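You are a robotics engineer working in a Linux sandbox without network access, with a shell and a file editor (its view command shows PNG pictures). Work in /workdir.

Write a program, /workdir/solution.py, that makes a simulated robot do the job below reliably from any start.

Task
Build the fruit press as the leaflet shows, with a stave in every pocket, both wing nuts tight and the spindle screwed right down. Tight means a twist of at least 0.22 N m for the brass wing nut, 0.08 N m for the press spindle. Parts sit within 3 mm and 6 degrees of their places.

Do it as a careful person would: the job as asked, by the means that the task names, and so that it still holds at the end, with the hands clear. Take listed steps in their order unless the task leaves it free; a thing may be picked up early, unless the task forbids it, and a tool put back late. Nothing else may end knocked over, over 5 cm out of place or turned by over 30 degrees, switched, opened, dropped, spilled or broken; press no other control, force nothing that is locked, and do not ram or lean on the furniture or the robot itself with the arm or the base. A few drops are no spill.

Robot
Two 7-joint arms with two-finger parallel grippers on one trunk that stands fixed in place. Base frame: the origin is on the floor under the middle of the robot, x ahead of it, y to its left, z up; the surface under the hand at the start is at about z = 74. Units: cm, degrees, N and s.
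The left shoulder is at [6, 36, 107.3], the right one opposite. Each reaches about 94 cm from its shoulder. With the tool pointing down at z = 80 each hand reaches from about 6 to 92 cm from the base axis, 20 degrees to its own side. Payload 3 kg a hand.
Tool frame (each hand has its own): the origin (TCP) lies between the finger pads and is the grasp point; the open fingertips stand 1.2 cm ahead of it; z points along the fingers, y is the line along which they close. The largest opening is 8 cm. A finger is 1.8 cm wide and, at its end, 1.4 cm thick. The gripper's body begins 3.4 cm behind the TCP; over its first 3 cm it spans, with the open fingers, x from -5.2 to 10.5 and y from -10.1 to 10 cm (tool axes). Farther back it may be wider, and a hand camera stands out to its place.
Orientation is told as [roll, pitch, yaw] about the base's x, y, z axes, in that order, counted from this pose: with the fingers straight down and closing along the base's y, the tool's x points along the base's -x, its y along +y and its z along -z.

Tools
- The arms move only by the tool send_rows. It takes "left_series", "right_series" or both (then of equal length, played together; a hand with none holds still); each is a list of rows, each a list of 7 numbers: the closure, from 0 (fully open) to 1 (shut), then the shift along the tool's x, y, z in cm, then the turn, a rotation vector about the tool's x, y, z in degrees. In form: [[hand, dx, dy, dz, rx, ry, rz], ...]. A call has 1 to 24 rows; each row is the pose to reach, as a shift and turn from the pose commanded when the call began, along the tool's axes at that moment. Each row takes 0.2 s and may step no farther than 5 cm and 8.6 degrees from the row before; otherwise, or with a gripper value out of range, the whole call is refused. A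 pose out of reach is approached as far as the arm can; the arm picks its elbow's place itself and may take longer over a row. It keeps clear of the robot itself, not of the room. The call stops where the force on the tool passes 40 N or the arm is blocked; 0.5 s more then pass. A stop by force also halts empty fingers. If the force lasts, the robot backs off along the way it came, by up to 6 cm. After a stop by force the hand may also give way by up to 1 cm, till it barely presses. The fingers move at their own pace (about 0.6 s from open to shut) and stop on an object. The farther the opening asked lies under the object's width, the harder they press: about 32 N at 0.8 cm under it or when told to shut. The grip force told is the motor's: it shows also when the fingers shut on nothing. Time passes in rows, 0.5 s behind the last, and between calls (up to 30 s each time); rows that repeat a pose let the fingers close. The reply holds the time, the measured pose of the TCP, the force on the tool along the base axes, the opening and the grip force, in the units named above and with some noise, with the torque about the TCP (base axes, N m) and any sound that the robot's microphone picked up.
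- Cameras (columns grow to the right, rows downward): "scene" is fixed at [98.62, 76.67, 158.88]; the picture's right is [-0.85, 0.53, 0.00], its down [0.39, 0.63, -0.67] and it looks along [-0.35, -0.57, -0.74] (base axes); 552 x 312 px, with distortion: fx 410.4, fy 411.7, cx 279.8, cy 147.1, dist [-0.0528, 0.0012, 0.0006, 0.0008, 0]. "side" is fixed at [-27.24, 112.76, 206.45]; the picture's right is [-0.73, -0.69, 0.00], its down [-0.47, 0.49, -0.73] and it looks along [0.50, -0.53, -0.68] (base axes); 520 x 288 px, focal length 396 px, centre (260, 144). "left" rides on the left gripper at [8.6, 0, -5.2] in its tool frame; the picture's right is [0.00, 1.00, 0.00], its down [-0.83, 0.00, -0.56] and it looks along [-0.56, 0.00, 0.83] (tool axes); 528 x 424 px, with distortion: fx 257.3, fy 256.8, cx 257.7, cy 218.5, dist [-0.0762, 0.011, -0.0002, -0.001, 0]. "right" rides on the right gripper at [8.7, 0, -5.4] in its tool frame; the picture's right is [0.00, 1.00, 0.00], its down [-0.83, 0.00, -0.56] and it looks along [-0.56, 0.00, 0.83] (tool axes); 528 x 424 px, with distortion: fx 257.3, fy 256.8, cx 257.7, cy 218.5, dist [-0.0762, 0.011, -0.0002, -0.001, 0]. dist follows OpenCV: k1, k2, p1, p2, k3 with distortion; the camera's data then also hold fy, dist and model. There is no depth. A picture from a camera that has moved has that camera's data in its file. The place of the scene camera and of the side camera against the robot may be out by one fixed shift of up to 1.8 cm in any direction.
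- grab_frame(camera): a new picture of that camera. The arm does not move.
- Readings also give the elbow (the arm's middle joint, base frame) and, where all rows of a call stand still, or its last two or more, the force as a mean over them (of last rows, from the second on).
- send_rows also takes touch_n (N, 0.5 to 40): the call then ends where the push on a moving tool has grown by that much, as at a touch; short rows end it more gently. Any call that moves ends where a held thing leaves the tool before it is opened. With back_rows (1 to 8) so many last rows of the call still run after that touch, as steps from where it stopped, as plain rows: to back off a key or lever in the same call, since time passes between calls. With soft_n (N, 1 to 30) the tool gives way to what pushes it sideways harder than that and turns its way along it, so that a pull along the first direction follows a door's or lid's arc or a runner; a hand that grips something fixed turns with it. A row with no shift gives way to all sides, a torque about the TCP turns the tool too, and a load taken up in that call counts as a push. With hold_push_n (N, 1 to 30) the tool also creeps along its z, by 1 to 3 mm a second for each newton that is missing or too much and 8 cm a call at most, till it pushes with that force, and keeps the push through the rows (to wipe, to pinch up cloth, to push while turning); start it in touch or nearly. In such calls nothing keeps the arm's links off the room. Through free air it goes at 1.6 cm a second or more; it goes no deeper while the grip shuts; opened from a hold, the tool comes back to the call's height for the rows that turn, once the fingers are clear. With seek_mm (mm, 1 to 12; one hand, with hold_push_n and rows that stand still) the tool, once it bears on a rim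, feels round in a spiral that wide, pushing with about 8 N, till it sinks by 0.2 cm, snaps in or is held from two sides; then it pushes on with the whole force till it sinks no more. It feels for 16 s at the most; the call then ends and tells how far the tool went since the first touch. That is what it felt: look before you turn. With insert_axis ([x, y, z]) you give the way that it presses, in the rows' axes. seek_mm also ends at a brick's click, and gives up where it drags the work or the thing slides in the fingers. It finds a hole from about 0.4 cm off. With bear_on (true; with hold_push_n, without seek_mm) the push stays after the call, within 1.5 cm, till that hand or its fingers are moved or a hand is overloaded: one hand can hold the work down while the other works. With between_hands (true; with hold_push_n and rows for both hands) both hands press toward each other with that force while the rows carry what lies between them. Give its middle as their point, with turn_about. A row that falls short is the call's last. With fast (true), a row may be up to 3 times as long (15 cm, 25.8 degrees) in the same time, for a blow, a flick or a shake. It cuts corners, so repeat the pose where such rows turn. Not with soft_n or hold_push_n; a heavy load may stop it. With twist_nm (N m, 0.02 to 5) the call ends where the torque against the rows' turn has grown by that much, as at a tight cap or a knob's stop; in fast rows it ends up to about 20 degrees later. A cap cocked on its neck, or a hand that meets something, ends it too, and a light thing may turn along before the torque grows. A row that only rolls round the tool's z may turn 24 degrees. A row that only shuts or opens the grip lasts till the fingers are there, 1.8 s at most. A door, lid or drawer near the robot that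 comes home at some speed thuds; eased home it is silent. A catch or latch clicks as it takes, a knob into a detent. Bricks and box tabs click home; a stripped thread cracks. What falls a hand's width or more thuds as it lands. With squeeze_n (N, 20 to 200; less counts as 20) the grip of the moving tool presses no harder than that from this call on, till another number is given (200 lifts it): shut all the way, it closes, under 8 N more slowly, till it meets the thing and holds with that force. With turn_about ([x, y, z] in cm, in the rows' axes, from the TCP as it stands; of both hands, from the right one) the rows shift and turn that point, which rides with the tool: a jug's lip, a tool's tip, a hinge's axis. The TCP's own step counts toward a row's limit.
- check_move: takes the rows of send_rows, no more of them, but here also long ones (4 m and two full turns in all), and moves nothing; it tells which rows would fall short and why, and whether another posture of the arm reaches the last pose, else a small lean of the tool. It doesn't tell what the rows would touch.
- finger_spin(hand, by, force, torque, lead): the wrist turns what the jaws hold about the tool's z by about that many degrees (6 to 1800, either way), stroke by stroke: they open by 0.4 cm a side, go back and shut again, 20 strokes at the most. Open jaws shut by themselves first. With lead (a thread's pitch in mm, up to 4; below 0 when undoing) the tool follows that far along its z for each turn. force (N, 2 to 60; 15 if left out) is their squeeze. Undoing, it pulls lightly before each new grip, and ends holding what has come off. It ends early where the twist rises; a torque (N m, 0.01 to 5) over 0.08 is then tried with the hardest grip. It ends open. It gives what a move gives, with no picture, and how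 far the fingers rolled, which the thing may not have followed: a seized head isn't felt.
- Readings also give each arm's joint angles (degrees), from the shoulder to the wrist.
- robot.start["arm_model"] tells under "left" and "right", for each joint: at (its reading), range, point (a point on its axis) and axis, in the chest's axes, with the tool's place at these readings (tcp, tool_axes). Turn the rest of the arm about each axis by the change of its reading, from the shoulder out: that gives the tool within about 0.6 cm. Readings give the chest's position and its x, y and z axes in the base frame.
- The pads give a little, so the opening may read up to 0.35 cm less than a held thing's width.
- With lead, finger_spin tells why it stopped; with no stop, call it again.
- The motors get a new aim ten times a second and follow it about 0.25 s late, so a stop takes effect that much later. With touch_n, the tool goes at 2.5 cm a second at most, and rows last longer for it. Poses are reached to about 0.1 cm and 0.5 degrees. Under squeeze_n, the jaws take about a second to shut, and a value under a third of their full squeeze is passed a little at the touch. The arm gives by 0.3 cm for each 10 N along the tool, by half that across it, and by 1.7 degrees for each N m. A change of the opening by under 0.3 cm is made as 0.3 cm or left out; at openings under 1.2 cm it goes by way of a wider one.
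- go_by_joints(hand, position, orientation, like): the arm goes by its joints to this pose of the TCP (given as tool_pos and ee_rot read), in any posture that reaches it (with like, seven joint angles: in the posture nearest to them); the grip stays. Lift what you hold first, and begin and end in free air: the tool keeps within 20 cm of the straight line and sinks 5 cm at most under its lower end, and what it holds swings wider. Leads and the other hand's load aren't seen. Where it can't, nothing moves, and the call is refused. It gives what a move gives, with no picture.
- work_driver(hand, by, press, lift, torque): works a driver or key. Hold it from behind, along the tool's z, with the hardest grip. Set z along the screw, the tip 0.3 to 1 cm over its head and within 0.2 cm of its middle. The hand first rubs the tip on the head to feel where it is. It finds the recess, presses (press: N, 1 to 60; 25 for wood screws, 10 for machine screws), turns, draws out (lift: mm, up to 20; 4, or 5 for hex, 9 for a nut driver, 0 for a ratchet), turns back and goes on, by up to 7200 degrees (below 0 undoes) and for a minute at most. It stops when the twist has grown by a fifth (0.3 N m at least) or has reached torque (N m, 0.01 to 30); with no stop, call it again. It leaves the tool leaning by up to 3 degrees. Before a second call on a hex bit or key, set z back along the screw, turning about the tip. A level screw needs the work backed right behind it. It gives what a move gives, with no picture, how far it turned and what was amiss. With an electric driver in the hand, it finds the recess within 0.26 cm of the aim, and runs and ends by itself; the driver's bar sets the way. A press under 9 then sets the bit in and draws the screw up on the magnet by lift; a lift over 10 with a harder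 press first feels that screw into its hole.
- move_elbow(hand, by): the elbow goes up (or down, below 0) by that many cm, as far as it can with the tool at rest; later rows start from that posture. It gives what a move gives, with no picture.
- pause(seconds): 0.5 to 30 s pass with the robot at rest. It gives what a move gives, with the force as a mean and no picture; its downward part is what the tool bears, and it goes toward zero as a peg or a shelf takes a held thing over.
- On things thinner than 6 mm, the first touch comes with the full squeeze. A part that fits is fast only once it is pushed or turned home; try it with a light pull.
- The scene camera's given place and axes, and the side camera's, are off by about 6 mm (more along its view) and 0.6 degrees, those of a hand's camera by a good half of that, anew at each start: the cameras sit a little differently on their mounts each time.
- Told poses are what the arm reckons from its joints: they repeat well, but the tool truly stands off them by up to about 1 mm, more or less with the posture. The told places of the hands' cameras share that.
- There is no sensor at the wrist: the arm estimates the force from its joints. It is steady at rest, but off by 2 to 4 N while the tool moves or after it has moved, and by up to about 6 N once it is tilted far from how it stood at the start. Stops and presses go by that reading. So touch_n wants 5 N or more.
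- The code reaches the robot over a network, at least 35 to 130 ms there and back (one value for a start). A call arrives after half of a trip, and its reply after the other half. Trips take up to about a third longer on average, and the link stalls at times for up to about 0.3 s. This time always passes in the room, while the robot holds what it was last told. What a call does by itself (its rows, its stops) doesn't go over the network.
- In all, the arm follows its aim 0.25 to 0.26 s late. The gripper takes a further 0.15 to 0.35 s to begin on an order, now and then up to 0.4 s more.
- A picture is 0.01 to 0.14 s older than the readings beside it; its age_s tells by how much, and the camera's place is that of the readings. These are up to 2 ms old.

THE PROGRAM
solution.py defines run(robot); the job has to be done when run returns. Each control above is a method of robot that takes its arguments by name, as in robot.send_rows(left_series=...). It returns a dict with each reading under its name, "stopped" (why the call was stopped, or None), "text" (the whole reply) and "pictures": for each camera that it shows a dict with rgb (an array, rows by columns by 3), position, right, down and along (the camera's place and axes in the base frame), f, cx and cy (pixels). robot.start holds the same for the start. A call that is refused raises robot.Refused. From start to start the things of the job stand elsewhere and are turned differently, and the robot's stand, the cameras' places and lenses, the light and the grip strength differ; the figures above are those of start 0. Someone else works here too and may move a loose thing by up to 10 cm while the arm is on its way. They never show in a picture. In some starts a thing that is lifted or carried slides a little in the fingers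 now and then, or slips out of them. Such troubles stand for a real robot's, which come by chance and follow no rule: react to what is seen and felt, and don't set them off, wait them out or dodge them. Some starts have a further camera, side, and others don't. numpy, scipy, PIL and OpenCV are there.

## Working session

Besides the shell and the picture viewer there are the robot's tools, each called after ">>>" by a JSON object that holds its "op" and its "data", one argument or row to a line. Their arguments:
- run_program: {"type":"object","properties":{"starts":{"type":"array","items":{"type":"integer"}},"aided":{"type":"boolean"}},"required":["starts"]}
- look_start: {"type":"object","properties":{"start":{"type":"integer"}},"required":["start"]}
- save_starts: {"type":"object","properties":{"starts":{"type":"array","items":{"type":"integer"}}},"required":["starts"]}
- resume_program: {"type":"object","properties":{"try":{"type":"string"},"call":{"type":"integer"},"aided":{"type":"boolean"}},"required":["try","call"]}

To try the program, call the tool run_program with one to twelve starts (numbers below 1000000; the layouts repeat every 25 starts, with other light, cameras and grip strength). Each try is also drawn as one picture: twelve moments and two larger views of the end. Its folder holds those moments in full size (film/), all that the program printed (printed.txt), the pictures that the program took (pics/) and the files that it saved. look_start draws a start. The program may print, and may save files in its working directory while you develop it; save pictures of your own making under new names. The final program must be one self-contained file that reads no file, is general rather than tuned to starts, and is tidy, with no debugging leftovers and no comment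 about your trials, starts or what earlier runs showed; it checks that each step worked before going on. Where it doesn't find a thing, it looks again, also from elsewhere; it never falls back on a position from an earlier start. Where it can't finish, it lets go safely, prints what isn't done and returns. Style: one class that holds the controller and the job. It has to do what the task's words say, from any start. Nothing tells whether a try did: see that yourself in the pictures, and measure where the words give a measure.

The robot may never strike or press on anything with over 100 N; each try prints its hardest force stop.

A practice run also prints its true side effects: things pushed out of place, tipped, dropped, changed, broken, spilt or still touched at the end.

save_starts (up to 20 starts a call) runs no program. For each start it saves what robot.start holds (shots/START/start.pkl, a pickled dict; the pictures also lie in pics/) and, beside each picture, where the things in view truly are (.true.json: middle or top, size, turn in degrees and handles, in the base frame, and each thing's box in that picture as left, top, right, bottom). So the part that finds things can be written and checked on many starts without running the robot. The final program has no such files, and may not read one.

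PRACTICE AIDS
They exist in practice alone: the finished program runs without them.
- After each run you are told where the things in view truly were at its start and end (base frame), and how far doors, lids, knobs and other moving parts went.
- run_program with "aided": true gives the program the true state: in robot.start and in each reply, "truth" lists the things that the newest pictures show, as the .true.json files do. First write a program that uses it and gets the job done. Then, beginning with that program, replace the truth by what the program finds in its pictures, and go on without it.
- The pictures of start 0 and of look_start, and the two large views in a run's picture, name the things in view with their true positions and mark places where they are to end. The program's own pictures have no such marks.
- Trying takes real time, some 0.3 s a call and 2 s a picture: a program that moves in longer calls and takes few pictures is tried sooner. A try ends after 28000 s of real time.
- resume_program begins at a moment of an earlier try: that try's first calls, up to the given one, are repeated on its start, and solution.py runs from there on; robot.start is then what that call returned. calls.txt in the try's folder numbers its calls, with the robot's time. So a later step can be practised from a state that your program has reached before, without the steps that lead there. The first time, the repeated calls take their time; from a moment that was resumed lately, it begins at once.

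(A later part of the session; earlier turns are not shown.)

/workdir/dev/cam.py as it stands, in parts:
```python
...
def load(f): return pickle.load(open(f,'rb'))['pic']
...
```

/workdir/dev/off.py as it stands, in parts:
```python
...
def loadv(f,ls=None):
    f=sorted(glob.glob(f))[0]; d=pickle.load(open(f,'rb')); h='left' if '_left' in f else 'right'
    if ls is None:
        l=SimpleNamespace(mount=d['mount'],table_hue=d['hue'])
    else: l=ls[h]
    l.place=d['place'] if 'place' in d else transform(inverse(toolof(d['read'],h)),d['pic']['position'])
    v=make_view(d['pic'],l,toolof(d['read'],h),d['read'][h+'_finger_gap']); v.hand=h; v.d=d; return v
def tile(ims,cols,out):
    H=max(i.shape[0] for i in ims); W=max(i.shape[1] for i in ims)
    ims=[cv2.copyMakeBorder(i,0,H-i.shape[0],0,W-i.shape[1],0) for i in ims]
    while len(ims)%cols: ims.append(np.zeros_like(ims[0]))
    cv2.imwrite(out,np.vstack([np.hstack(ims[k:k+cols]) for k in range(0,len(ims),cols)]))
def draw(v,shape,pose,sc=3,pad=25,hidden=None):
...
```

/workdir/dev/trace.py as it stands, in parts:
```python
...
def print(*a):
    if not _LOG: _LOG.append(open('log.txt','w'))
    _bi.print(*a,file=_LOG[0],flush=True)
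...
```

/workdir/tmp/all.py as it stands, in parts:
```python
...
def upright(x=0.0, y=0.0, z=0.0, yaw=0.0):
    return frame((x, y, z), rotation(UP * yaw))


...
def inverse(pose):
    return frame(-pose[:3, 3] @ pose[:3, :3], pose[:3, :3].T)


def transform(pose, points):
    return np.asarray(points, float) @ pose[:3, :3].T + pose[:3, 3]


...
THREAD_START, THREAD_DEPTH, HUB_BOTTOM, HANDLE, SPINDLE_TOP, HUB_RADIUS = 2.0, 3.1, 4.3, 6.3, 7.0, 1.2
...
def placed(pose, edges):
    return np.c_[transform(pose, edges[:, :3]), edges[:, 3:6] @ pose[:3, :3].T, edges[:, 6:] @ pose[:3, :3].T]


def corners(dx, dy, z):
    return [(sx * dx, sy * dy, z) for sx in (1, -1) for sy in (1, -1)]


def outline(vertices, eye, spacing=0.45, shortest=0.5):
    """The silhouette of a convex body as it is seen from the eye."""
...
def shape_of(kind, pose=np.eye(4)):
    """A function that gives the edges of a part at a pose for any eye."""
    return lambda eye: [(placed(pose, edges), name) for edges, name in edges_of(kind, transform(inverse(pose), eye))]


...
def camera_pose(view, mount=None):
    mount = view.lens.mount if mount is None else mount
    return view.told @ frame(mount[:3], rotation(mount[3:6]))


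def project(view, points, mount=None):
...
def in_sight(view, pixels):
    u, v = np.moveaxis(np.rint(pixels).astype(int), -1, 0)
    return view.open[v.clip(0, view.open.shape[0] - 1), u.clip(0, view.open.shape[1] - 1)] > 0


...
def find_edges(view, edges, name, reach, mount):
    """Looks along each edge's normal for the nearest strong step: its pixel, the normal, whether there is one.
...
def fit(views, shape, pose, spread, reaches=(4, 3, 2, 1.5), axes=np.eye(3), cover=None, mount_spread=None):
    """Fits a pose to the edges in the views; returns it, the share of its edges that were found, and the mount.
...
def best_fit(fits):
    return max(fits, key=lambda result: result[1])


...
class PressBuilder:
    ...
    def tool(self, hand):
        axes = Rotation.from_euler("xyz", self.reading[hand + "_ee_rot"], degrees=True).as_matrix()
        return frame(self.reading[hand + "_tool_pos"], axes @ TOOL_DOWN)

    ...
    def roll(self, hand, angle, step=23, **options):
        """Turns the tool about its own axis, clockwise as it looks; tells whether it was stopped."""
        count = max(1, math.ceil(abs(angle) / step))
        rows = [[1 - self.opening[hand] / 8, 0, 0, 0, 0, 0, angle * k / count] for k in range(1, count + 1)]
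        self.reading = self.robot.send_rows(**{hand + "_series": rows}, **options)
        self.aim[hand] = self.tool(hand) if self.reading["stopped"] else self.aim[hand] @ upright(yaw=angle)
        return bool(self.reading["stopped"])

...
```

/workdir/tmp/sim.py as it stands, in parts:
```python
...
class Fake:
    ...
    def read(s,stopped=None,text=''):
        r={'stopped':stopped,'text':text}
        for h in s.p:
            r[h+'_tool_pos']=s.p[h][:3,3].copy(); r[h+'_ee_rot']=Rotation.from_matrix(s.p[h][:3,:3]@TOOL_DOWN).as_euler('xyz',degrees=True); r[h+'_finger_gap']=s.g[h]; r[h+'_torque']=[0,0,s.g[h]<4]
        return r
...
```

```bash
cd /workdir; cat src/8_*.py src/9_*.py
```

```text
    # ------------------------------------------------------------ the job

    def pan_room(self, pose, terrain):
        outline = SOLIDS["pan"][SOLIDS["pan"][:, 2] == 0][::6]
        points = transform(pose, outline)
        return terrain.distance[cells(points)].min(), points[:, 0].min() - self.front

    def workplace(self, cleared=()):
        """The easiest slide of the pan to where the left hand reaches every pocket, the right hand both posts, and the
        loose parts can still be taken; those named are to be cleared out of its way. None if there is no such slide."""
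        pan, others, with_pan = self.things["pan"].pose, self.terrain("pan", *cleared), self.terrain(*cleared)

        def cost(pose):
            posts = transform(pose, [(POST, 0, 0), (-POST, 0, 0)])
            right = np.linalg.norm((posts - SHOULDERS["right"])[:, :2], axis=1).max()
            left = np.linalg.norm((pose[:3, 3] - SHOULDERS["left"])[:2]) + POCKET_RADIUS
            room, edge = self.pan_room(pose, others)
            if max(right, left) > 78.5 or edge < 0.5:
                return math.inf
            return (0.4 * max(0, right - 73) ** 2 + 0.4 * max(0, left - 73) ** 2 + 0.5 * max(0, 6 - room) ** 2 + max(0, 3 - edge) ** 2
                    + 0.25 * apart(pose, pan) + abs(wrapped(yaw_of(pose) - yaw_of(pan))) / 20 + 3 * (pose is not pan))

        goals = [pan] + [nudged(pan, np.r_[dx, dy, 0, 0, 0, turn])
                         for dx in range(-26, 5, 2) for dy in range(-16, 13, 2) for turn in range(-90, 91, 15)]
        costs, tight = np.array([cost(goal) for goal in goals]), min(1.5, self.pan_room(pan, others)[0] - 0.2)
        holds = [(grasp.cost + awkwardness(hand, pan @ grasp.tool, grasp.opening, with_pan), hand, grasp)
                 for hand in SHOULDERS for grasp in grasps_of("pan")]
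        holds = sorted((hold for hold in holds if hold[0] < math.inf), key=lambda hold: hold[0])
        loose = [name for name in SEATS if not self.things[name].carrier and name not in cleared and self.takeable(name, self.terrain("pan", name))]
        for k in np.argsort(costs)[:min(400, (costs < 40).sum())]:
            way = [between(pan, goals[k], share) for share in np.linspace(0, 1, 16)]
            if min(self.pan_room(pose, others)[0] for pose in way) < tight:
                continue
            hold = next((hold for hold in holds if all(awkwardness(hold[1], pose @ hold[2].tool, 6.0, others) < 5 for pose in way[::3])), None)
            if k and not hold:
                continue
            moved = SimpleNamespace(kind="pan", pose=goals[k])
            blocked = next((name for name in loose if not self.takeable(name, terrain_of(self.known("pan", name, *cleared) + [moved]))), None)
            if not blocked:
                return SimpleNamespace(hold=hold if k else None, goal=goals[k], way=way, cost=costs[k])
            loose.sort(key=lambda name: name != blocked)
        return None

    def draw_pan_in(self):
        """Pulls the pan by the near side of its wall, when it is too far off for a hand to get in between its posts."""
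        pan, others, with_pan, pulls = self.things["pan"].pose, self.terrain("pan"), self.terrain(), []
        for angle in range(15, 360, 30):
            goal = pan @ frame(5 * heading(angle))
            for hand in SHOULDERS:
                for yaw in (angle + 90, angle - 90):
                    grasp = SimpleNamespace(tool=tool_at(6.0 * heading(angle) + (PAN_RIM - 0.05) * UP, yaw), opening=5.0)
                    cost = awkwardness(hand, pan @ grasp.tool, grasp.opening, with_pan) + max(0.0, 3 - self.pan_room(goal, others)[0])
                    pulls.append((cost - slack(hand, goal @ grasp.tool) / 4, hand, grasp, goal))
        cost, hand, grasp, goal = min(pulls, key=lambda pull: pull[0])
        if cost == math.inf:
            raise RuntimeError("the pan can't be reached")
        self.slide_pan(hand, grasp, goal, 0.0)

    def place_pan(self):
        """Takes the pan towards its workplace; tells whether it stood there already."""
        if not self.takeable("pan", self.terrain()):
            self.draw_pan_in()
        plan = self.workplace()
        if plan is None or plan.cost > 20:
            small = ("first nut", "second nut", "spindle")
            plan = self.workplace(small) or plan
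            if plan is None:
                raise RuntimeError("there is no place for the pan that both hands reach")
            swept = [SimpleNamespace(kind="pan", pose=pose) for pose in plan.way]
            distance = terrain_of(swept).distance
            for name in small:
                if distance[cells(transform(self.things[name].pose, SOLIDS[self.things[name].kind]))].min() < 4:
                    self.calibrate("right")
                    if not self.bring_near(name, None, None, terrain_of(self.known(name) + swept)):
                        raise RuntimeError(f"the {name} is in the pan's way")
        if plan.hold:
            self.slide_pan(*plan.hold[1:], plan.goal, 8.0)
        return not plan.hold

    def slide_pan(self, hand, grasp, goal, opening):
        """Slides the pan with the fingers spread in its well or shut on its wall, taking much of its weight off the table."""
        pan = self.things["pan"]
        self.opening[hand] = 8.0
        self.travel(hand, raised(pan.pose @ grasp.tool, 13))
        if not self.fit_pan([self.look(hand)], (0.3, 0.3, 0.7, 0.3, 0.3, 0.3)):
            self.lose("pan", "the pan is not where it was seen")
        self.opening[hand] = grasp.opening
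        self.settle(hand, raised(pan.pose @ grasp.tool, 12))
        self.move(hand, raised(pan.pose @ grasp.tool, 3))
        if self.lower(hand, pan.pose @ grasp.tool, 10, 0.5) > 0.3:
            self.move(hand, raised(self.aim[hand], 12))
            self.lose("pan", "the hand met something above the pan")
        self.grip(hand, opening)
        self.move(hand, raised(self.aim[hand], 0.6), 0.3, free=False)
        steps = math.ceil(max(apart(pan.pose, goal) / 0.8, abs(wrapped(yaw_of(goal) - yaw_of(pan.pose))) / 3))
        hold = inverse(pan.pose) @ self.aim[hand]
        self.follow(hand, [between(pan.pose, goal, k / steps) @ hold for k in range(1, steps + 1)], free=False)
        self.move(hand, raised(self.aim[hand], -0.6), 0.3, free=False)
        moved = self.tool(hand) @ inverse(grasp.tool)
        self.shift("pan", upright(*moved[:2, 3], TABLE, yaw_of(moved)))
        self.grip(hand, grasp.opening)
        self.move(hand, raised(self.aim[hand], 13))
        self.find("pan")

    def prepare_pan(self):
        """Slides the pan into reach, calibrates the cameras on it and measures the crowded things anew."""
        for _ in range(3):
            if self.place_pan():
                break
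        for hand in SHOULDERS:
            self.calibrate(hand)
        for name in ("block", "first nut", "second nut", "spindle"):
            if not self.inspect(name, 2):
                self.find(name)

    def seats(self, name):
        return [self.things["pan"].pose @ seat for seat in SEATS[name]]

    def terrain_at(self, name):
        """The table as it will be at a part's turn, with the parts before it in the press and the spindle in its block."""
        before = list(SEATS)[:list(SEATS).index(name)]
        things = self.known(name, *before) + [SimpleNamespace(kind=self.things[part].kind, pose=self.seats(part)[0]) for part in before]
        if name != "spindle" and lean_of(self.things["spindle"].pose) > 45:
            things += [SimpleNamespace(kind="spindle", pose=pose) for pose in self.block_seats(HUB_BOTTOM)[:12:2]]
        return terrain_of(things)

    def block_seats(self, depth):
        return [self.things["block"].pose @ upright(z=BLOCK_TOP - depth, yaw=yaw) for yaw in range(0, 360, 15)]

    def lay_out(self):
        """While there is still room, moves each part that the growing press would box in, and stands the spindle up."""
        self.put_back()
        for name in 2 * ("first nut", "second nut", "spindle") + ("beam", "plate", "hoop"):
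            thing, later = self.things[name], self.terrain_at(name)
            plan = self.plan(name, self.seats(name), fitting_grasps(thing.kind), terrain=later)
            if plan or thing.kind not in THREADS and self.takeable(name, later):
                continue
            if name != "spindle":
                self.bring_near(name, self.seats(name), fitting_grasps(thing.kind), later)
            elif self.takeable(name, self.terrain(name)):
                self.stand_spindle(later)

    def stand(self, name, base, goals, depth, full_depth):
        """Stands a part in a hole of the base: sets its foot in, lets it slide down the open fingers and draws them back."""
        kind, holder = self.things[name].kind, self.things[base]
        seat = inverse(holder.pose) @ self.fetch(name, goals)
        hand = self.load.hand
        for x, y in SEARCH:
            self.present(base, seat, depth + 3)
            if self.insert(holder.pose @ seat @ upright(0.15 * x, 0.15 * y), depth, 6):
                self.load = None
                self.note(name, kind, raised(holder.pose @ seat, depth - full_depth), base)
                self.grip(hand, 5.0)
                if lean_of(self.aim[hand]) > 10:
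                    self.move(hand, frame(-4.5 * heading(bearing(self.aim[hand][:3, 2]))) @ self.aim[hand], 0.4)
                return self.move(hand, raised(self.aim[hand], 6))
        raise RuntimeError(f"the {name} does not go into the {base}")

    def stand_spindle(self, later):
        """Stands the spindle in its block so that it can later be taken by its top."""
        goals = [goal for goal, rest in zip(self.block_seats(2.0), self.block_seats(HUB_BOTTOM))
                 if self.plan("spindle", self.seats("spindle"), fitting_grasps("spindle"), rest, later)]
        self.stand("spindle", "block", goals, 2.0, HUB_BOTTOM)
        if not self.inspect("spindle", 2):
            self.lose("spindle", "the spindle does not stand in its block")

    def choose_stave(self, name):
        """Gives the name to the loose stave that is easiest to have; tells whether that one can go straight into its pocket."""
        self.put_back()
        loose = sorted((thing for thing in self.known() if thing.kind == "stave" and thing.carrier != "pan"), key=lambda thing: thing.misses)
        strays = [thing for thing in loose if not thing.carrier]
        for thing in strays:
            if self.gap_to(["pan"], transform(thing.pose, SOLIDS["stave"])) < 1:
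                self.bring_near(thing.name, None, None)
        ready = next((thing for thing in loose if self.plan(thing.name, self.seats(name), fitting_grasps("stave"))), None)
        named = self.things[name]
        chosen = ready or max(strays, key=lambda thing: self.takeable(thing.name, self.terrain(thing.name)), default=named)
        named.name, chosen.name = chosen.name, name
        self.things.update({thing.name: thing for thing in (named, chosen)})
        return bool(ready)

    def ready_stave(self, name):
        """Sees to it that the stave of that name stands upright: when only fallen ones are left, one is stood in the rack."""
        held = self.load and self.load.name == name
        if self.load.grasp.fits if held else self.fitted(name) or self.choose_stave(name):
            return
        if not held and not self.things[name].lost and not self.inspect(name, 3):
            self.lose(name, f"the {name} is not where it was seen")
        depth, others = 1.2, [thing.name for thing in self.known(name) if thing.kind == "stave"]
        goals = [raised(pose, RACK_TOP - RACK_FLOOR - depth) @ flip for base, pose in self.homes(name)
                 if base == "rack" and self.gap_to(others, pose[None, :3, 3]) > 2 for flip in STAVE_FLIPS]
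        self.stand(name, "rack", goals, depth, RACK_TOP - RACK_FLOOR)
        if not self.find(name) or not self.things[name].carrier:
            raise RuntimeError(f"the {name} does not stand in the rack")

    def fit_part(self, name):
        """Fetches a part, lowers it into its seat and lets go; where it lands on a rim, it tries a little aside."""
        pan, kind = self.things["pan"], self.things[name].kind
        if kind == "stave":
            self.ready_stave(name)
        if self.fitted(name):
            return
        height, depth, force = {"drain": (5, PAN_RIM - PAN_FLOOR, 8), "stave": (14, PAN_RIM - PAN_FLOOR, 8), "hoop": (7, HOOP_LIP, 8),
                                "plate": (12, 7.0, 8), "beam": (6, POST_TIP - POST_SHOULDER, 12)}[kind]
        seat = inverse(pan.pose) @ self.fetch(name, self.seats(name), fitting_grasps(kind))
        hand, aside = self.load.hand, (0, -8, 0) if kind == "beam" else 3 / POCKET_RADIUS * seat[:3, 3] * (1, 1, 0)
        for x, y in SEARCH:
            self.present("pan", seat, height, aside)
            if self.insert(pan.pose @ seat @ upright(0.12 * x, 0.12 * y), depth, force):
                self.let_go()
                self.note(name, kind, pan.pose @ seat, "pan")
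                if not self.shown_at(name, pan.pose @ seat, [self.look(hand)])[1]:
                    self.lose(name, f"the {name} is not seen in its place")
                return
        raise RuntimeError(f"the {name} does not go in")

    def right_nut(self, name):
        """Takes a nut that lies on its side by the tips of its wings, and tips it so far that it settles on its foot."""
        goals = [raised(spot @ frame(axes=rotation((-78, 0, 0))), 0.4) for spot in self.free_spots(name, self.terrain(name))[:80]]
        goal = self.fetch(name, goals)
        self.travel(self.load.hand, goal @ inverse(self.load.hold))
        self.let_go()
        if not self.find(name) or lean_of(self.things[name].pose) > 30:
            raise RuntimeError(f"the {name} does not stand on its foot")

    def fasten(self, name):
        thing = self.things[name]
        if name == "spindle" and (not self.load.grasp.fits if self.load else lean_of(thing.pose) > 45):
            self.stand_spindle(self.terrain(name))
        elif not self.load and not thing.lost and lean_of(thing.pose) > 30:
            self.right_nut(name)
        self.screw_down(name, self.start_thread(name))

    def start_thread(self, name):
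        """Sets a threaded part on its mate and turns it under a light push till it has caught; returns the hand."""
        thing, pan, start = self.things[name], self.things["pan"], SEATS[name][0]
        seated, depth = self.fitted(name), THREADS[thing.kind].depth
        self.fetch(name, self.seats(name), fitting_grasps(thing.kind))
        hand = self.load.hand
        if seated and self.has_caught(name, thing.pose):
            return hand
        seat = start @ upright(yaw=140 - wrist_of(hand, pan.pose @ start @ inverse(self.load.hold))[1])
        for x, y in SEARCH:
            self.present("pan", seat, depth + 3.5)
            if self.insert(pan.pose @ seat @ upright(0.12 * x, 0.12 * y), depth, 6):
                self.roll(hand, 250, 15, hold_push_n=5)
                self.aim[hand] = self.tool(hand)
                if self.has_caught(name, pan.pose @ start):
                    return hand
        raise RuntimeError(f"the thread of the {name} does not catch")

    def has_caught(self, name, place):
        """Pulls lightly at a threaded part: if it holds, it is noted at that place, and if not, it is lifted off."""
        hand, kind = self.load.hand, self.things[name].kind
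        self.send(hand, [np.eye(4)] * 2)
        if self.move(hand, raised(self.aim[hand], 1.0), 0.1, free=False, touch_n=9):
            yaw, self.load = yaw_of(self.tool(hand) @ self.load.hold), None
            self.note(name, kind, upright(*place[:3, 3], yaw), "pan")
            return True
        self.move(hand, raised(self.aim[hand], THREADS[kind].depth + 1), 0.5, free=False)
        return False

    def screw_down(self, name, hand):
        """Turns a part half a turn at a time till it holds its twist; between strokes the fingers rise over its handle."""
        thing = self.things[name]
        grasp, thread = grasps_of(thing.kind)[0], THREADS[thing.kind]

        def check(sound, trouble):
            if not sound:
                self.grip(hand, 4.5)
                self.move(hand, raised(self.aim[hand], 5))
                self.things["pan"].lost = True
                self.lose(name, trouble)

        for _ in range(30):
            stroke = 20 + (wrist_of(hand, thing.pose @ grasp.tool)[1] - STROKE_END - 20) % 180
            self.grip(hand, 4.5)
            if thread.rise:
                self.move(hand, raised(self.aim[hand], thread.rise))
            self.roll(hand, wrist_of(hand, self.aim[hand])[1] - STROKE_END - stroke)
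            self.settle(hand, tool_at(transform(thing.pose, grasp.tool[:3, 3]), yaw_of(self.aim[hand])), within=0.08)
            check(abs(self.grip(hand, 0) - grasp.width + 0.1) < 0.4, f"the fingers missed the {name}")
            snug = self.roll(hand, stroke, 10, twist_nm=0.33)
            sunk = thread.pitch * (stroke + STROKE_END - wrist_of(hand, self.tool(hand))[1]) / 360
            thing.pose = upright(*thing.pose[:2, 3], max(TABLE + thread.home, thing.pose[2, 3] - sunk), yaw_of(self.tool(hand)))
            check("force on the tool" not in self.reading["text"], f"the {name} pushed the hand aside")
            for _ in range(5 * snug):
                twist = self.try_twist(hand)
                thing.pose = upright(*thing.pose[:3, 3], yaw_of(self.tool(hand)))
                if twist > thread.twist:
                    check(thing.pose[2, 3] - TABLE - thread.home < 3 * thread.pitch, f"the {name} is tight before it is down")
                    return self.move(hand, raised(self.aim[hand], 5))
                self.grip(hand, 0)
        raise RuntimeError(f"the {name} does not get tight")

    def try_twist(self, hand):
        """Turns on a little and opens the fingers; the fall of the torque and the arm's springing back both tell the twist that was held."""
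        self.roll(hand, 6, 2)
        torque, wound = self.reading[hand + "_torque"][2], self.tool(hand)
        self.grip(hand, 4.5)
        return (torque - self.reading[hand + "_torque"][2] + rotvec(inverse(wound) @ self.tool(hand))[2] / ARM_GIVE) / 2

    def attempt(self, step, *arguments):
        """Does a step; after a mishap it finds again what was lost and starts the step anew. Tells whether it worked."""
        for tries in range(9):
            try:
                if tries % 4 == 3:
                    self.put_back()
                for name in [name for name, thing in self.things.items() if thing.lost and tries]:
                    self.find(name)
                step(*arguments)
                return True
            except (RuntimeError, self.robot.Refused) as trouble:
                print(f"Trouble: {trouble}.")
        return False

    def withdraw(self):
        self.put_back()
        for hand in SHOULDERS:
            self.park(hand)

    def build(self):
        ready = all(self.attempt(step) for step in (self.survey, self.prepare_pan, self.lay_out))
        undone = list(SEATS)
        while ready and undone and self.attempt(self.fasten if self.things[undone[0]].kind in THREADS else self.fit_part, undone[0]):
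            print(f"The {undone.pop(0)} is in place.")
        self.attempt(self.withdraw)
        print(f"Not done: {', '.join(undone)}." if undone else "The press is built.")


def run(robot):
    PressBuilder(robot).build()
```

```bash
cd /workdir; cat tmp/u9.py; cat tmp/sub.py; cat dev/x4.py; cat dev/x7.py; cat dev/trace.py
```

```text
exec(open('/workdir/dev/off.py').read())
H=pickle.load(open('tmp/held.pkl','rb')); b=PressBuilder.__new__(PressBuilder); _f=fit; S=[]; ims=[]
def fit(*a,**k):
    r=_f(*a,**k); S.append(round(r[1],2)); return r
for f,name,lo in H:
    if sys.argv[1] not in name or '034_' in f: continue
    v=loadv(f); b.load=v.d['load']; b.things=v.d['things']; h0=b.load.hold.copy(); S.clear()
    b.load.grasp=getattr(b.load,"grasp",SimpleNamespace(fits=abs(h0[2,2])>.9))
    if b.load.grasp.fits!=(len(sys.argv)<3): continue
    ok=b.measure_load(v); h=b.load.hold
    print(f[5:-4],ok,h0[:3,3].round(2),h[:3,3].round(2),rotvec(h@inverse(h0)).round(1),S,lo)
    if len(ims)<8: ims.append(cv2.resize(draw(v,shape_of(b.things[name].kind),v.tool@h,sc=2)[::-1,::-1],(400,400)))
tile(ims,4,'tmp/a.png')
def sub(p,a,b,n=1):
    p='/workdir/src/'+[f for f in __import__('os').listdir('/workdir/src') if f.startswith(str(p))][0] if isinstance(p,int) else p
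    s=open(p).read(); assert a in s,(p,a); open(p,'w').write(s.replace(a,b) if n==0 else s.replace(a,b,n))
def cut(p,a,b,new):
    p='/workdir/src/'+[f for f in __import__('os').listdir('/workdir/src') if f.startswith(str(p))][0] if isinstance(p,int) else p
    s=open(p).read(); i=s.index(a); j=s.index(b,i+1) if b else len(s); open(p,'w').write(s[:i]+new+s[j:])
def run(robot):
    try: PressBuilder(_Rob(robot)).build()
    except Exception: print(_tb.format_exc())
    _end()
def run(robot):
    b=PressBuilder(_Rob(robot)); rg=np.random.default_rng(int(robot.start['pictures']['left']['rgb'].sum())%100000)
    todo={f'stave {k}':int(rg.integers(8,14)) for k in rg.choice(12,2,replace=False)+1}
    for n in rg.choice(['drain','hoop','plate','beam','first nut','second nut','spindle'],2,replace=False): todo[str(n)]=int(rg.integers(10,14) if 'nut' in n else rg.integers(7,12))
    stroke=[int(rg.integers(2,45))]
    print('PLAN',todo,stroke); _bi.print('PLAN',todo,stroke); tk=PressBuilder.take; rl=PressBuilder.roll
    def take(s,n,p):
        if n in todo and not s.fitted(n) and (n!='spindle' or p.grasp.fits or rg.random()<.5): s.robot.drop=todo.pop(n)
        return tk(s,n,p)
    def roll(s,h,a,*x,**k):
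        r=rl(s,h,a,*x,**k)
        if 'twist_nm' in k:
            stroke[0]-=1
            if stroke[0]==0: s.reading=dict(s.reading,text='force on the tool')
        return r
    PressBuilder.take=take; PressBuilder.roll=roll
    try: b.build()
    except Exception: print(_tb.format_exc())
    _end()

# ======== dev only: tracing
import pickle as _pk, time as _time, traceback as _tb
np.set_printoptions(precision=2,suppress=True,linewidth=170)
def _x(p): return None if p is None else np.r_[p[:3,3],yaw_of(p),lean_of(p)].round(2)
_N=[0]; _C=[0]
import builtins as _bi
_LOG=[]
def print(*a):
    if not _LOG: _LOG.append(open('log.txt','w'))
    _bi.print(*a,file=_LOG[0],flush=True)
class _Rob:
    def __init__(s,r): s._r=r; s.start=r.start; s.Refused=r.Refused; s.pic=None; s.truth=None; s.drop=None; s.last=r.start
    def __getattr__(s,n):
        f=getattr(s._r,n)
        def g(**k):
            if n=='send_rows' and s.drop is not None:
                key=[x for x in k if x.endswith('_series')][0]; rows=k[key]
                if rows[0][0]==1 and any(abs(v)>1e-6 for v in rows[-1][1:4]):
                    if len(rows)>s.drop:
                        w=s.last[key.replace('series','finger_gap')]
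                        k[key]=[[1-(w+.5)/8 if i>=s.drop-1 else 1]+r[1:] for i,r in enumerate(rows[:s.drop+2])]; s.drop=None
                        f(**k); o=f(**{key:[[1,0,0,0,0,0,0]]}); _C[0]+=2; print('   INJECTED DROP')
                        o['stopped']='x'; o['text']='the held thing left the tool'; s.last=o; return o
                    s.drop-=len(rows)
            o=f(**k); _C[0]+=1; s.last=o
            if n=='grab_frame': s.pic=o['pictures'][k['camera']]; s.truth=o.get('truth')
            ex=[x for x in o['text'].split('\n') if not x.startswith(('left_','right_','clock','chest','left joints','right joints','stops so far'))]
            if n not in('grab_frame','check_move') and ex and not('touch_n' in k and len(ex)==1 and 'as much as was asked' in ex[0]): print('      !!',_C[0],n,[e[:260] for e in ex])
            return o
        return g
def _wrap(name,fmt):
    f=getattr(PressBuilder,name,None)
    if f is None: return
    def g(s,*a,**k):
        r=f(s,*a,**k); print(fmt(s,r,*a,**k)); return r
    setattr(PressBuilder,name,g)
_look=PressBuilder.look
def _lk(s,hand):
    v=_look(s,hand); _N[0]+=1
    _pk.dump({'pic':s.robot.pic,'read':{k:x for k,x in s.reading.items() if k!='pictures'},'truth':s.robot.truth,'mount':s.lens[hand].mount,'place':s.lens[hand].place,'hue':s.lens[hand].table_hue,'things':s.things,'load':s.load,'front':s.front},open(f'v{_N[0]:03d}_{hand}.pkl','wb'))
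    return v
PressBuilder.look=_lk
_fit=fit
def fit(*a,**k):
    r=_fit(*a,**k); print(f'     v{_N[0]} fit share {r[1]:.2f} moved',r[0][:3,3]-a[2][:3,3],rotvec(r[0]@inverse(a[2])),'' if r[2] is None else r[2]); return r
def _st(s,h): l=s.reading; return f"c{_C[0]} t{l['clock']} {h[0]} {_x(s.tool(h))} F{l.get(h+'_mean force',l[h+'_contact_force'])} M{l[h+'_torque']} gap {l[h+'_finger_gap']}"
_wrap('lower',lambda s,r,h,p,*a,**k:f"    lower left {r:.2f} err {s.tool(h)[:2,3]-p[:2,3]} {rotvec(s.tool(h)@inverse(p))} "+_st(s,h)+(' stop' if s.reading['stopped'] else ''))
_wrap('take',lambda s,r,n,p:f"  took {n} cost {p.cost:.1f} at {_x(s.things[n].pose)} "+_st(s,p.hand))
_wrap('measure_load',lambda s,r,v:f"    hold {s.load.hold[:3,3]} {rotvec(s.load.hold@frame(axes=TOOL_DOWN))}")
_wrap('fit_pan',lambda s,r,*a:f"    pan {r} {_x(s.things['pan'].pose)}")
def _save(b,tag): _pk.dump({k:v for k,v in b.__dict__.items() if k not in('robot','reading')},open(f'state_{tag}.pkl','wb')); print('== STATE',tag,'after call',_C[0])
def _truth(b,w=''):
    for t in b.robot.grab_frame(camera='scene').get('truth') or []:
        if w in t['name']: print('   T',t['name'],t['centre'],t['yaw'],t['tilt'],t['foot_top_z'])
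def _load(robot,path):
    b=PressBuilder.__new__(PressBuilder); b.robot=_Rob(robot); b.reading=robot.start; b.__dict__.update(_pk.load(open(path,'rb')))
    for t in b.things.values():
        t.misses=getattr(t,'misses',0)
    return b
_wrap('roll',lambda s,r,h,a,*x,**k:f"    roll {a:.0f} -> {wrist_of(h,s.tool(h))[1]:.0f} "+_st(s,h)+(' STOP' if r else ''))
_att=PressBuilder.attempt
def _attempt(s,step,*a):
    print('=====',step.__name__,a,'c',_C[0],'t',s.reading['clock'],'v',_N[0])
    r=_att(s,step,*a); _save(s,step.__name__+''.join(a).replace(' ','')); return r
PressBuilder.attempt=_attempt
def _end():
    _LOG[0].flush()
    L=open('log.txt').read().split('\n')
    for l in L:
        if l.startswith(('Trouble','Not done','The press','Traceback')): _bi.print(l[:150])
_tw=PressBuilder.try_twist
def _twist(s,h):
    g=s.grip; R=[]
    def gg(hh,o): R.extend([s.reading[h+'_torque'][2],s.tool(h)]); return g(hh,o)
    s.grip=gg; r=_tw(s,h); del s.grip
    print(f"    twist {r:.2f} drop {R[0]-s.reading[h+'_torque'][2]:.2f} spring {rotvec(inverse(R[1])@s.tool(h))[2]/1.7:.2f}"); return r
PressBuilder.try_twist=_twist
_wrap('shown_at',lambda s,r,n,h,v:f"    shown_at {n} {r[1]:.2f} colour {colour_share(v,s.things[n].kind,r[0],s.cover(h,n)):.2f}")
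_wrap('plan_drag',lambda s,r,n:f"  DRAG {n} at {_x(s.things[n].pose)} "+(f"{r[0]} {_x(r[1])} {r[2]}" if r else 'NONE'))
_gr=PressBuilder.grip
def _grip(s,h,o):
    r=_gr(s,h,o)
    if o==0: print(f"    grip {r}")
    return r
PressBuilder.grip=_grip
```

```bash
cd /workdir; cat dev/off.py; cat tmp/u10.py; python3 tmp/u9.py spindle
```

```text
# offline helpers
import glob,pickle,json,sys,time
import os
_src=''.join(open(_f).read() for _f in sorted(glob.glob('/workdir/src/[0-9]*.py'))); _fn=f'/workdir/tmp/all.py'; open(_fn,'w').write(_src); exec(compile(_src,_fn,'exec'))
np.set_printoptions(precision=3,suppress=True,linewidth=170)
def toolof(r,h): return frame(r[h+'_tool_pos'],Rotation.from_euler('xyz',r[h+'_ee_rot'],degrees=True).as_matrix()@TOOL_DOWN)
def lenses(): return {h:SimpleNamespace(mount=np.zeros(6),table_hue=np.zeros(2)) for h in ('left','right')}
def loadv(f,ls=None):
    f=sorted(glob.glob(f))[0]; d=pickle.load(open(f,'rb')); h='left' if '_left' in f else 'right'
    if ls is None:
        l=SimpleNamespace(mount=d['mount'],table_hue=d['hue'])
    else: l=ls[h]
    l.place=d['place'] if 'place' in d else transform(inverse(toolof(d['read'],h)),d['pic']['position'])
    v=make_view(d['pic'],l,toolof(d['read'],h),d['read'][h+'_finger_gap']); v.hand=h; v.d=d; return v
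def tile(ims,cols,out):
    H=max(i.shape[0] for i in ims); W=max(i.shape[1] for i in ims)
    ims=[cv2.copyMakeBorder(i,0,H-i.shape[0],0,W-i.shape[1],0) for i in ims]
    while len(ims)%cols: ims.append(np.zeros_like(ims[0]))
    cv2.imwrite(out,np.vstack([np.hstack(ims[k:k+cols]) for k in range(0,len(ims),cols)]))
def draw(v,shape,pose,sc=3,pad=25,hidden=None):
    im=cv2.resize(v.rgb[:,:,::-1].astype(np.uint8),None,fx=sc,fy=sc,interpolation=cv2.INTER_CUBIC); U=[]; eye=camera_pose(v)[:3,3]
    for E,ch in shape(transform(inverse(pose),eye)):
        P=transform(pose,E[:,:3]); px=project(v,P); ok=in_sight(v,px)
        if hidden: ok&=~hidden(P,eye)
        uv=(px+0.5)*sc-0.5; U.append(uv[ok])
        for u,o in zip(uv,ok): cv2.circle(im,(int(round(u[0])),int(round(u[1]))),1,(0,255,0) if o else (255,0,0),-1)
    U=np.vstack(U)
    if not len(U): return im[:50,:50]
    lo=np.maximum(U.min(0)-pad,0).astype(int); hi=(U.max(0)+pad).astype(int)
    return im[lo[1]:hi[1],lo[0]:hi[0]]
def xyz(p): return np.r_[p[:3,3],yaw_of(p),lean_of(p)].round(2)
exec(open('/workdir/dev/off.py').read())
H=pickle.load(open('tmp/held.pkl','rb')); ims=[]; R=[]
for f,name,lo in H:
    if 'spindle' not in name: continue
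    v=loadv(f); L=v.d['load']; h0=L.hold
    if abs(h0[2,2])<.9: continue
    p=best_fit(fit([v],shape_of('spindle',h0@upright(yaw=y)),v.tool,(0,0.05,0,0,0,5),(9,7,5,4),v.tool[:3,:3])+(y,) for y in (0,-7,7))
    pose=p[0]@h0@upright(yaw=p[3]); eye=transform(inverse(pose),camera_pose(v)[:3,3]); s=np.sign(eye[0])
    def scan(P,vals,ch='any'):
        px=project(v,transform(pose,P)); g=abs(gaussian_filter1d(sample(v.rgb,px[None],cv2.INTER_CUBIC)[0],2,axis=0,order=1)).sum(1); return vals[g.argmax()]
    ws=np.arange(.42,.8,.005); row=[]
    for x in (3.2*s,-3.2*s): row.append(np.mean([scan(np.c_[0*ws+x,k*ws,0*ws+HANDLE],ws) for k in (1,-1)]))
    ls=np.arange(3.2,4.8,.01)
    row+= [scan(np.c_[s*ls,0*ls,0*ls+HANDLE-.6],ls),scan(np.c_[-s*ls,0*ls,0*ls+HANDLE+.6],ls)]
    rs=np.arange(1.05,1.4,.005); row.append(np.mean([scan(np.c_[0*rs+s*.16,k*rs,0*rs+4.9],rs) for k in (1,-1)]))
    rs=np.arange(.6,1.4,.005); row.append(scan(np.c_[-s*rs,0*rs,0*rs+7],rs))
    R.append(row)
    if len(ims)<2: ims.append(cv2.resize(draw(v,shape_of('spindle'),pose,sc=4)[::-1,::-1],(500,700)))
R=np.array(R); print('near w, far w, near end, far end, hub r, top far r'); print(np.median(R,0),np.percentile(R,75,0)-np.percentile(R,25,0),len(R))
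for f in ('runs/037_start18/v116*','runs/037_start6/v031*'):
    v=loadv(f); im=v.rgb[::-1,::-1,::-1].astype(np.uint8); c=(230,200) if '18' in f else (215,260); ims.append(cv2.resize(im[c[1]-80:c[1]+80,c[0]-65:c[0]+65],None,fx=4,fy=4,interpolation=cv2.INTER_CUBIC))
tile(ims,4,'tmp/a.png')
036_start13/v086_right True [0.02 0.   6.48] [-0.38  0.06  6.97] [-0.5  0.   2.5] [0.57, 0.81, 0.59, 0.59, 0.61, 0.47, 0.54] -0.08
036_start14/v085_right True [-0.02  0.    6.49] [-0.31 -0.02  6.8 ] [0.5 0.4 0.1] [0.67, 0.54, 0.75, 0.41, 0.44, 0.35, 0.41] 0.03 
036_start15/v089_right False [0.01 0.   6.54] [0.01 0.   6.54] [0. 0. 0.] [0.39, 0.42, 0.34, 0.43, 0.42, 0.42, 0.45] 0.57 
036_start16/v072_right True [0.06 0.   6.47] [-0.06  0.07  6.63] [-0.4  1.5 -0.4] [0.63, 0.67, 0.66, 0.49, 0.44, 0.35, 0.37] 1.09 
036_start17/v081_right True [0.02 0.   6.56] [-0.48 -0.03  7.05] [ 0.3 -0.3  0.2] [0.68, 0.61, 0.72, 0.55, 0.53, 0.53, 0.45] 0.05 
036_start19/v088_right True [-0.02  0.    6.54] [-0.35 -0.01  6.85] [ 0.4 -0.4 -0.9] [0.75, 0.67, 0.76, 0.56, 0.54, 0.49, 0.53] 0.04 
036_start20/v083_right True [-0.04  0.    6.46] [-0.27  0.01  6.76] [0.2 0.4 0.3] [0.78, 0.73, 0.81, 0.51, 0.55, 0.48, 0.44] -0.04
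036_start21/v084_right True [0.02 0.   6.49] [-0.27  0.02  6.81] [-0.   0.  -0.1] [0.66, 0.58, 0.71, 0.58, 0.56, 0.52, 0.52] 
036_start22/v080_left True [0.07 0.   6.51] [-0.25  0.02  6.83] [ 0.2  0.6 -0.7] [0.78, 0.82, 0.78, 0.81, 0.59, 0.4, 0.59] 1.53 
036_start23/v096_right True [0.01 0.   6.53] [-0.38  0.01  6.89] [ 0.1 -0.1  0.1] [0.77, 0.73, 0.78, 0.56, 0.49, 0.53, 0.41] 0.04 
036_start24/v080_right True [0.1  0.   6.64] [-0.31  0.03  6.99] [ 0.1 -0.2  0.3] [0.67, 0.68, 0.7, 0.41, 0.57, 0.36, 0.45] 0.04 
037_start10/v118_right True [-0.03  0.    6.49] [-0.48 -0.02  6.83] [ 0.5 -0.5 -0. ] [0.64, 0.62, 0.66, 0.37, 0.45, 0.3, 0.35] 0.06 
037_start11/v165_right True [-0.02  0.    6.51] [-0.43  0.05  6.99] [-0.6  0.3 -0.4] [0.67, 0.7, 0.67, 0.41, 0.48, 0.46, 0.34] 0.01 
037_start7/v165_left True [-0.02  0.    6.55] [-0.2  -0.01  6.83] [0.4 0.7 0.6] [0.71, 0.69, 0.69, 0.64, 0.5, 0.37, 0.49] 0.06 
037_start9/v159_right True [0.02 0.   6.53] [-0.51 -0.    6.71] [ 0.  -1.7 -0.1] [0.67, 0.67, 0.72, 0.74, 0.54, 0.45, 0.55] 3.12 
```

```bash
cd /workdir; cat > tmp/u11.py <<'EOF'
exec(open('/workdir/dev/off.py').read())
from scipy.optimize import least_squares
H=pickle.load(open('tmp/held.pkl','rb')); V=[]
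def handle(p):
    L,W,Hh,c,e,z=p[:6]
    out=[]
    for l,s in ((L-e,0),(L,e)):
        out+=corners(l,W-c-s/2,z-Hh+s)+corners(l,W-s,z-Hh+c+s/2)+corners(l,W-s,z+Hh-c-s/2)+corners(l,W-c-s/2,z+Hh-s)
    return out
def shp(p,hold):
    def f(eye):
        eye=transform(inverse(hold),eye)
        h=outline(handle(p),eye,0.2,0.1); h=h[abs(h[:,0])>1.5]; bar=((-4,-.7,HANDLE-.6),(4,.7,HANDLE+.6))
        return [(placed(hold,h),'dark')]
    return f
for f,name,lo in H:
    if 'spindle' not in name or '034_' in f: continue
    v=loadv(f); h0=v.d['load'].hold
    if abs(h0[2,2])<.9: continue
    p=best_fit(fit([v],shape_of('spindle',h0@upright(yaw=y)),v.tool,(0,0.05,0,0,0,5),(9,7,5,4),v.tool[:3,:3])+(y,) for y in (0,-7,7))
    V.append((v,p[0]@h0@upright(yaw=p[3])))
p=np.array([3.9,.6,.6,.25,.15,HANDLE])
for reach in (8,6,4,3):
    D=[]
    for v,pose in V:
        eye=transform(inverse(pose),camera_pose(v)[:3,3])
        E=placed(pose,shp(p,np.eye(4))(eye)[0][0]); E=E[in_sight(v,project(v,E[:,:3]))]
        px,n,g=find_edges(v,E,'dark',reach,None); D.append(px[g])
    def res(q):
        R=[]
        for (v,pose),px in zip(V,D):
            hull=cv2.convexHull(project(v,transform(pose,handle(q))).astype(np.float32))[:,0].astype(float)
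            P=project(v,transform(pose,handle(q))); idx=cv2.convexHull(P.astype(np.float32),returnPoints=False).ravel(); hull=P[idx]
            a,b=hull,np.roll(hull,1,0); t=(b-a)/np.linalg.norm(b-a,axis=1)[:,None]; n=np.c_[-t[:,1],t[:,0]]; n*=np.sign(((a-hull.mean(0))*n).sum(1))[:,None]
            R.append(((px[:,None]-a)*n).sum(-1).max(1))
        return np.concatenate(R+[(q-[3.9,.6,.6,.25,.15,HANDLE])*20])
    r=least_squares(res,p,loss='cauchy',f_scale=1,diff_step=1e-3); p=r.x; print(reach,p,np.median(abs(r.fun)))
ims=[cv2.resize(draw(v,shp(p,np.eye(4)),pose,sc=4)[::-1,::-1],(300,700)) for v,pose in V[:6]]
tile(ims,6,'tmp/a.png')
EOF
python3 tmp/u11.py
```

```text
8 [3.749 0.564 0.758 0.284 0.046 6.293] 0.9749591656556997
6 [3.724 0.565 0.749 0.301 0.    6.293] 0.8583668829018409
4 [3.723 0.565 0.747 0.293 0.    6.296] 0.7340238075398176
3 [3.723 0.565 0.747 0.293 0.    6.296] 0.694315857738633
```

View /workdir/tmp/a.png

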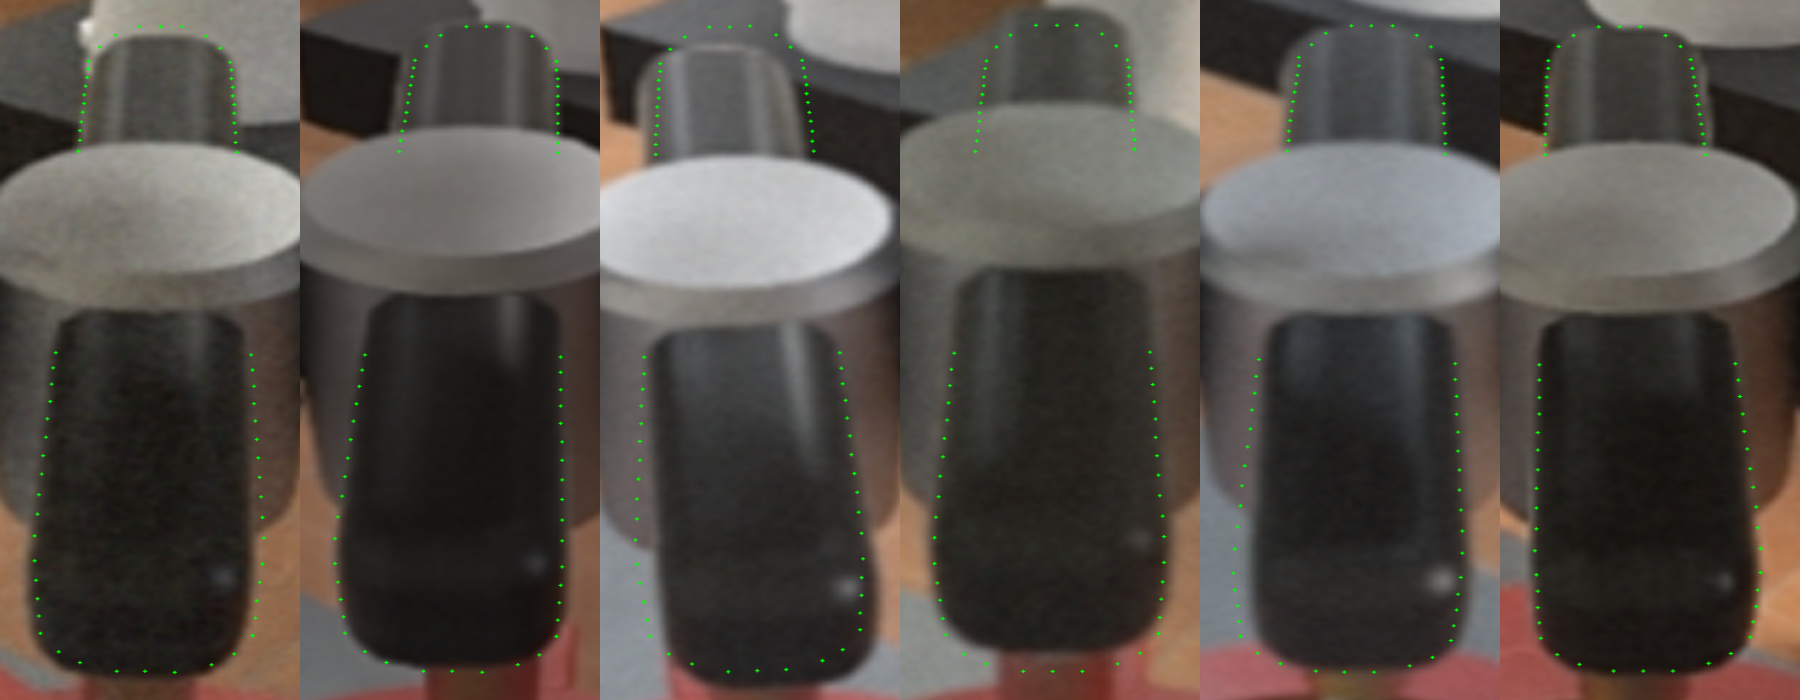

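```bash
cd /workdir; cat > tmp/u11.py <<'EOF'
exec(open('/workdir/dev/off.py').read())
from scipy.optimize import least_squares
H=pickle.load(open('tmp/held.pkl','rb')); V=[]
def handle(p,s):
    L,W0,W1,Hh,c,e,z=p[:7]
    out=[]
    for l,W,k in ((1.1,W0,0),(L-e,W1,0),(L,W1,e*.6)):
        W=W-k; h=Hh-k
        for y,dz in ((W,h-c),(W-c,h)):
            out+=[(s*l,a*y,z+b*dz) for a in(1,-1) for b in (1,-1)]
    return out
def shp(p,hold):
    def f(eye):
        eye=transform(inverse(hold),eye)
        h=np.vstack([outline(handle(p,s),eye,0.2,0.1) for s in (1,-1)]); h=h[abs(h[:,0])>1.7]
        return [(placed(hold,h),'dark')]
    return f
p0=np.array([3.8,.48,.6,.6,.22,.25,HANDLE]); p=p0.copy()
for f,name,lo in H:
    if 'spindle' not in name or '034_' in f: continue
    v=loadv(f); h0=v.d['load'].hold
    if abs(h0[2,2])<.9: continue
    V.append([v,v.tool@h0,h0])
for reach in (8,6,4,3,3):
    D=[]
    for row in V:
        v,_,h0=row
        r=best_fit(fit([v],shp(p,h0@upright(yaw=y)),v.tool,(0.03,0.05,0.03,0,0,5),(9,7,5,4),v.tool[:3,:3])+(y,) for y in (0,-7,7))
        pose=row[1]=r[0]@h0@upright(yaw=r[3])
        eye=transform(inverse(pose),camera_pose(v)[:3,3])
        E0=shp(p,np.eye(4))(eye)[0][0]; E=placed(pose,E0); ok=in_sight(v,project(v,E[:,:3])); E=E[ok]; E0=E0[ok]
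        px,n,g=find_edges(v,E,'dark',reach,None); D.append((px[g],np.sign(E0[g,0])))
    def res(q):
        R=[]
        for (v,pose,_),(pxs,ss) in zip(V,D):
          for s in (1,-1):
            px=pxs[ss==s]
            P=project(v,transform(pose,handle(q,s))); idx=cv2.convexHull(P.astype(np.float32),returnPoints=False).ravel(); hull=P[idx]
            a,b=hull,np.roll(hull,1,0); t=(b-a)/np.linalg.norm(b-a,axis=1)[:,None]; n=np.c_[-t[:,1],t[:,0]]; n*=np.sign(((a-hull.mean(0))*n).sum(1))[:,None]
            R.append(((px[:,None]-a)*n).sum(-1).max(1))
        return np.concatenate(R+[(q-p0)*20])
    r=least_squares(res,p,loss='cauchy',f_scale=1,diff_step=1e-3); p=r.x; print(reach,p,np.median(abs(r.fun)))
ims=[cv2.resize(draw(v,shp(p,np.eye(4)),pose,sc=4)[::-1,::-1],(200,460)) for v,pose,_ in V[:6]]
tile(ims,6,'tmp/a.png')
EOF
python3 tmp/u11.py
```

```text
8 [ 3.728  0.542  0.551  0.683  0.294 -0.     6.427] 0.5310927983031553
6 [3.787 0.542 0.546 0.639 0.254 0.011 6.456] 0.2857327669038124
4 [3.816 0.541 0.545 0.628 0.239 0.029 6.466] 0.26501610094490463
3 [3.831 0.54  0.546 0.623 0.232 0.039 6.47 ] 0.265521459492923
3 [3.842 0.54  0.546 0.62  0.228 0.044 6.473] 0.26756269527954935
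```

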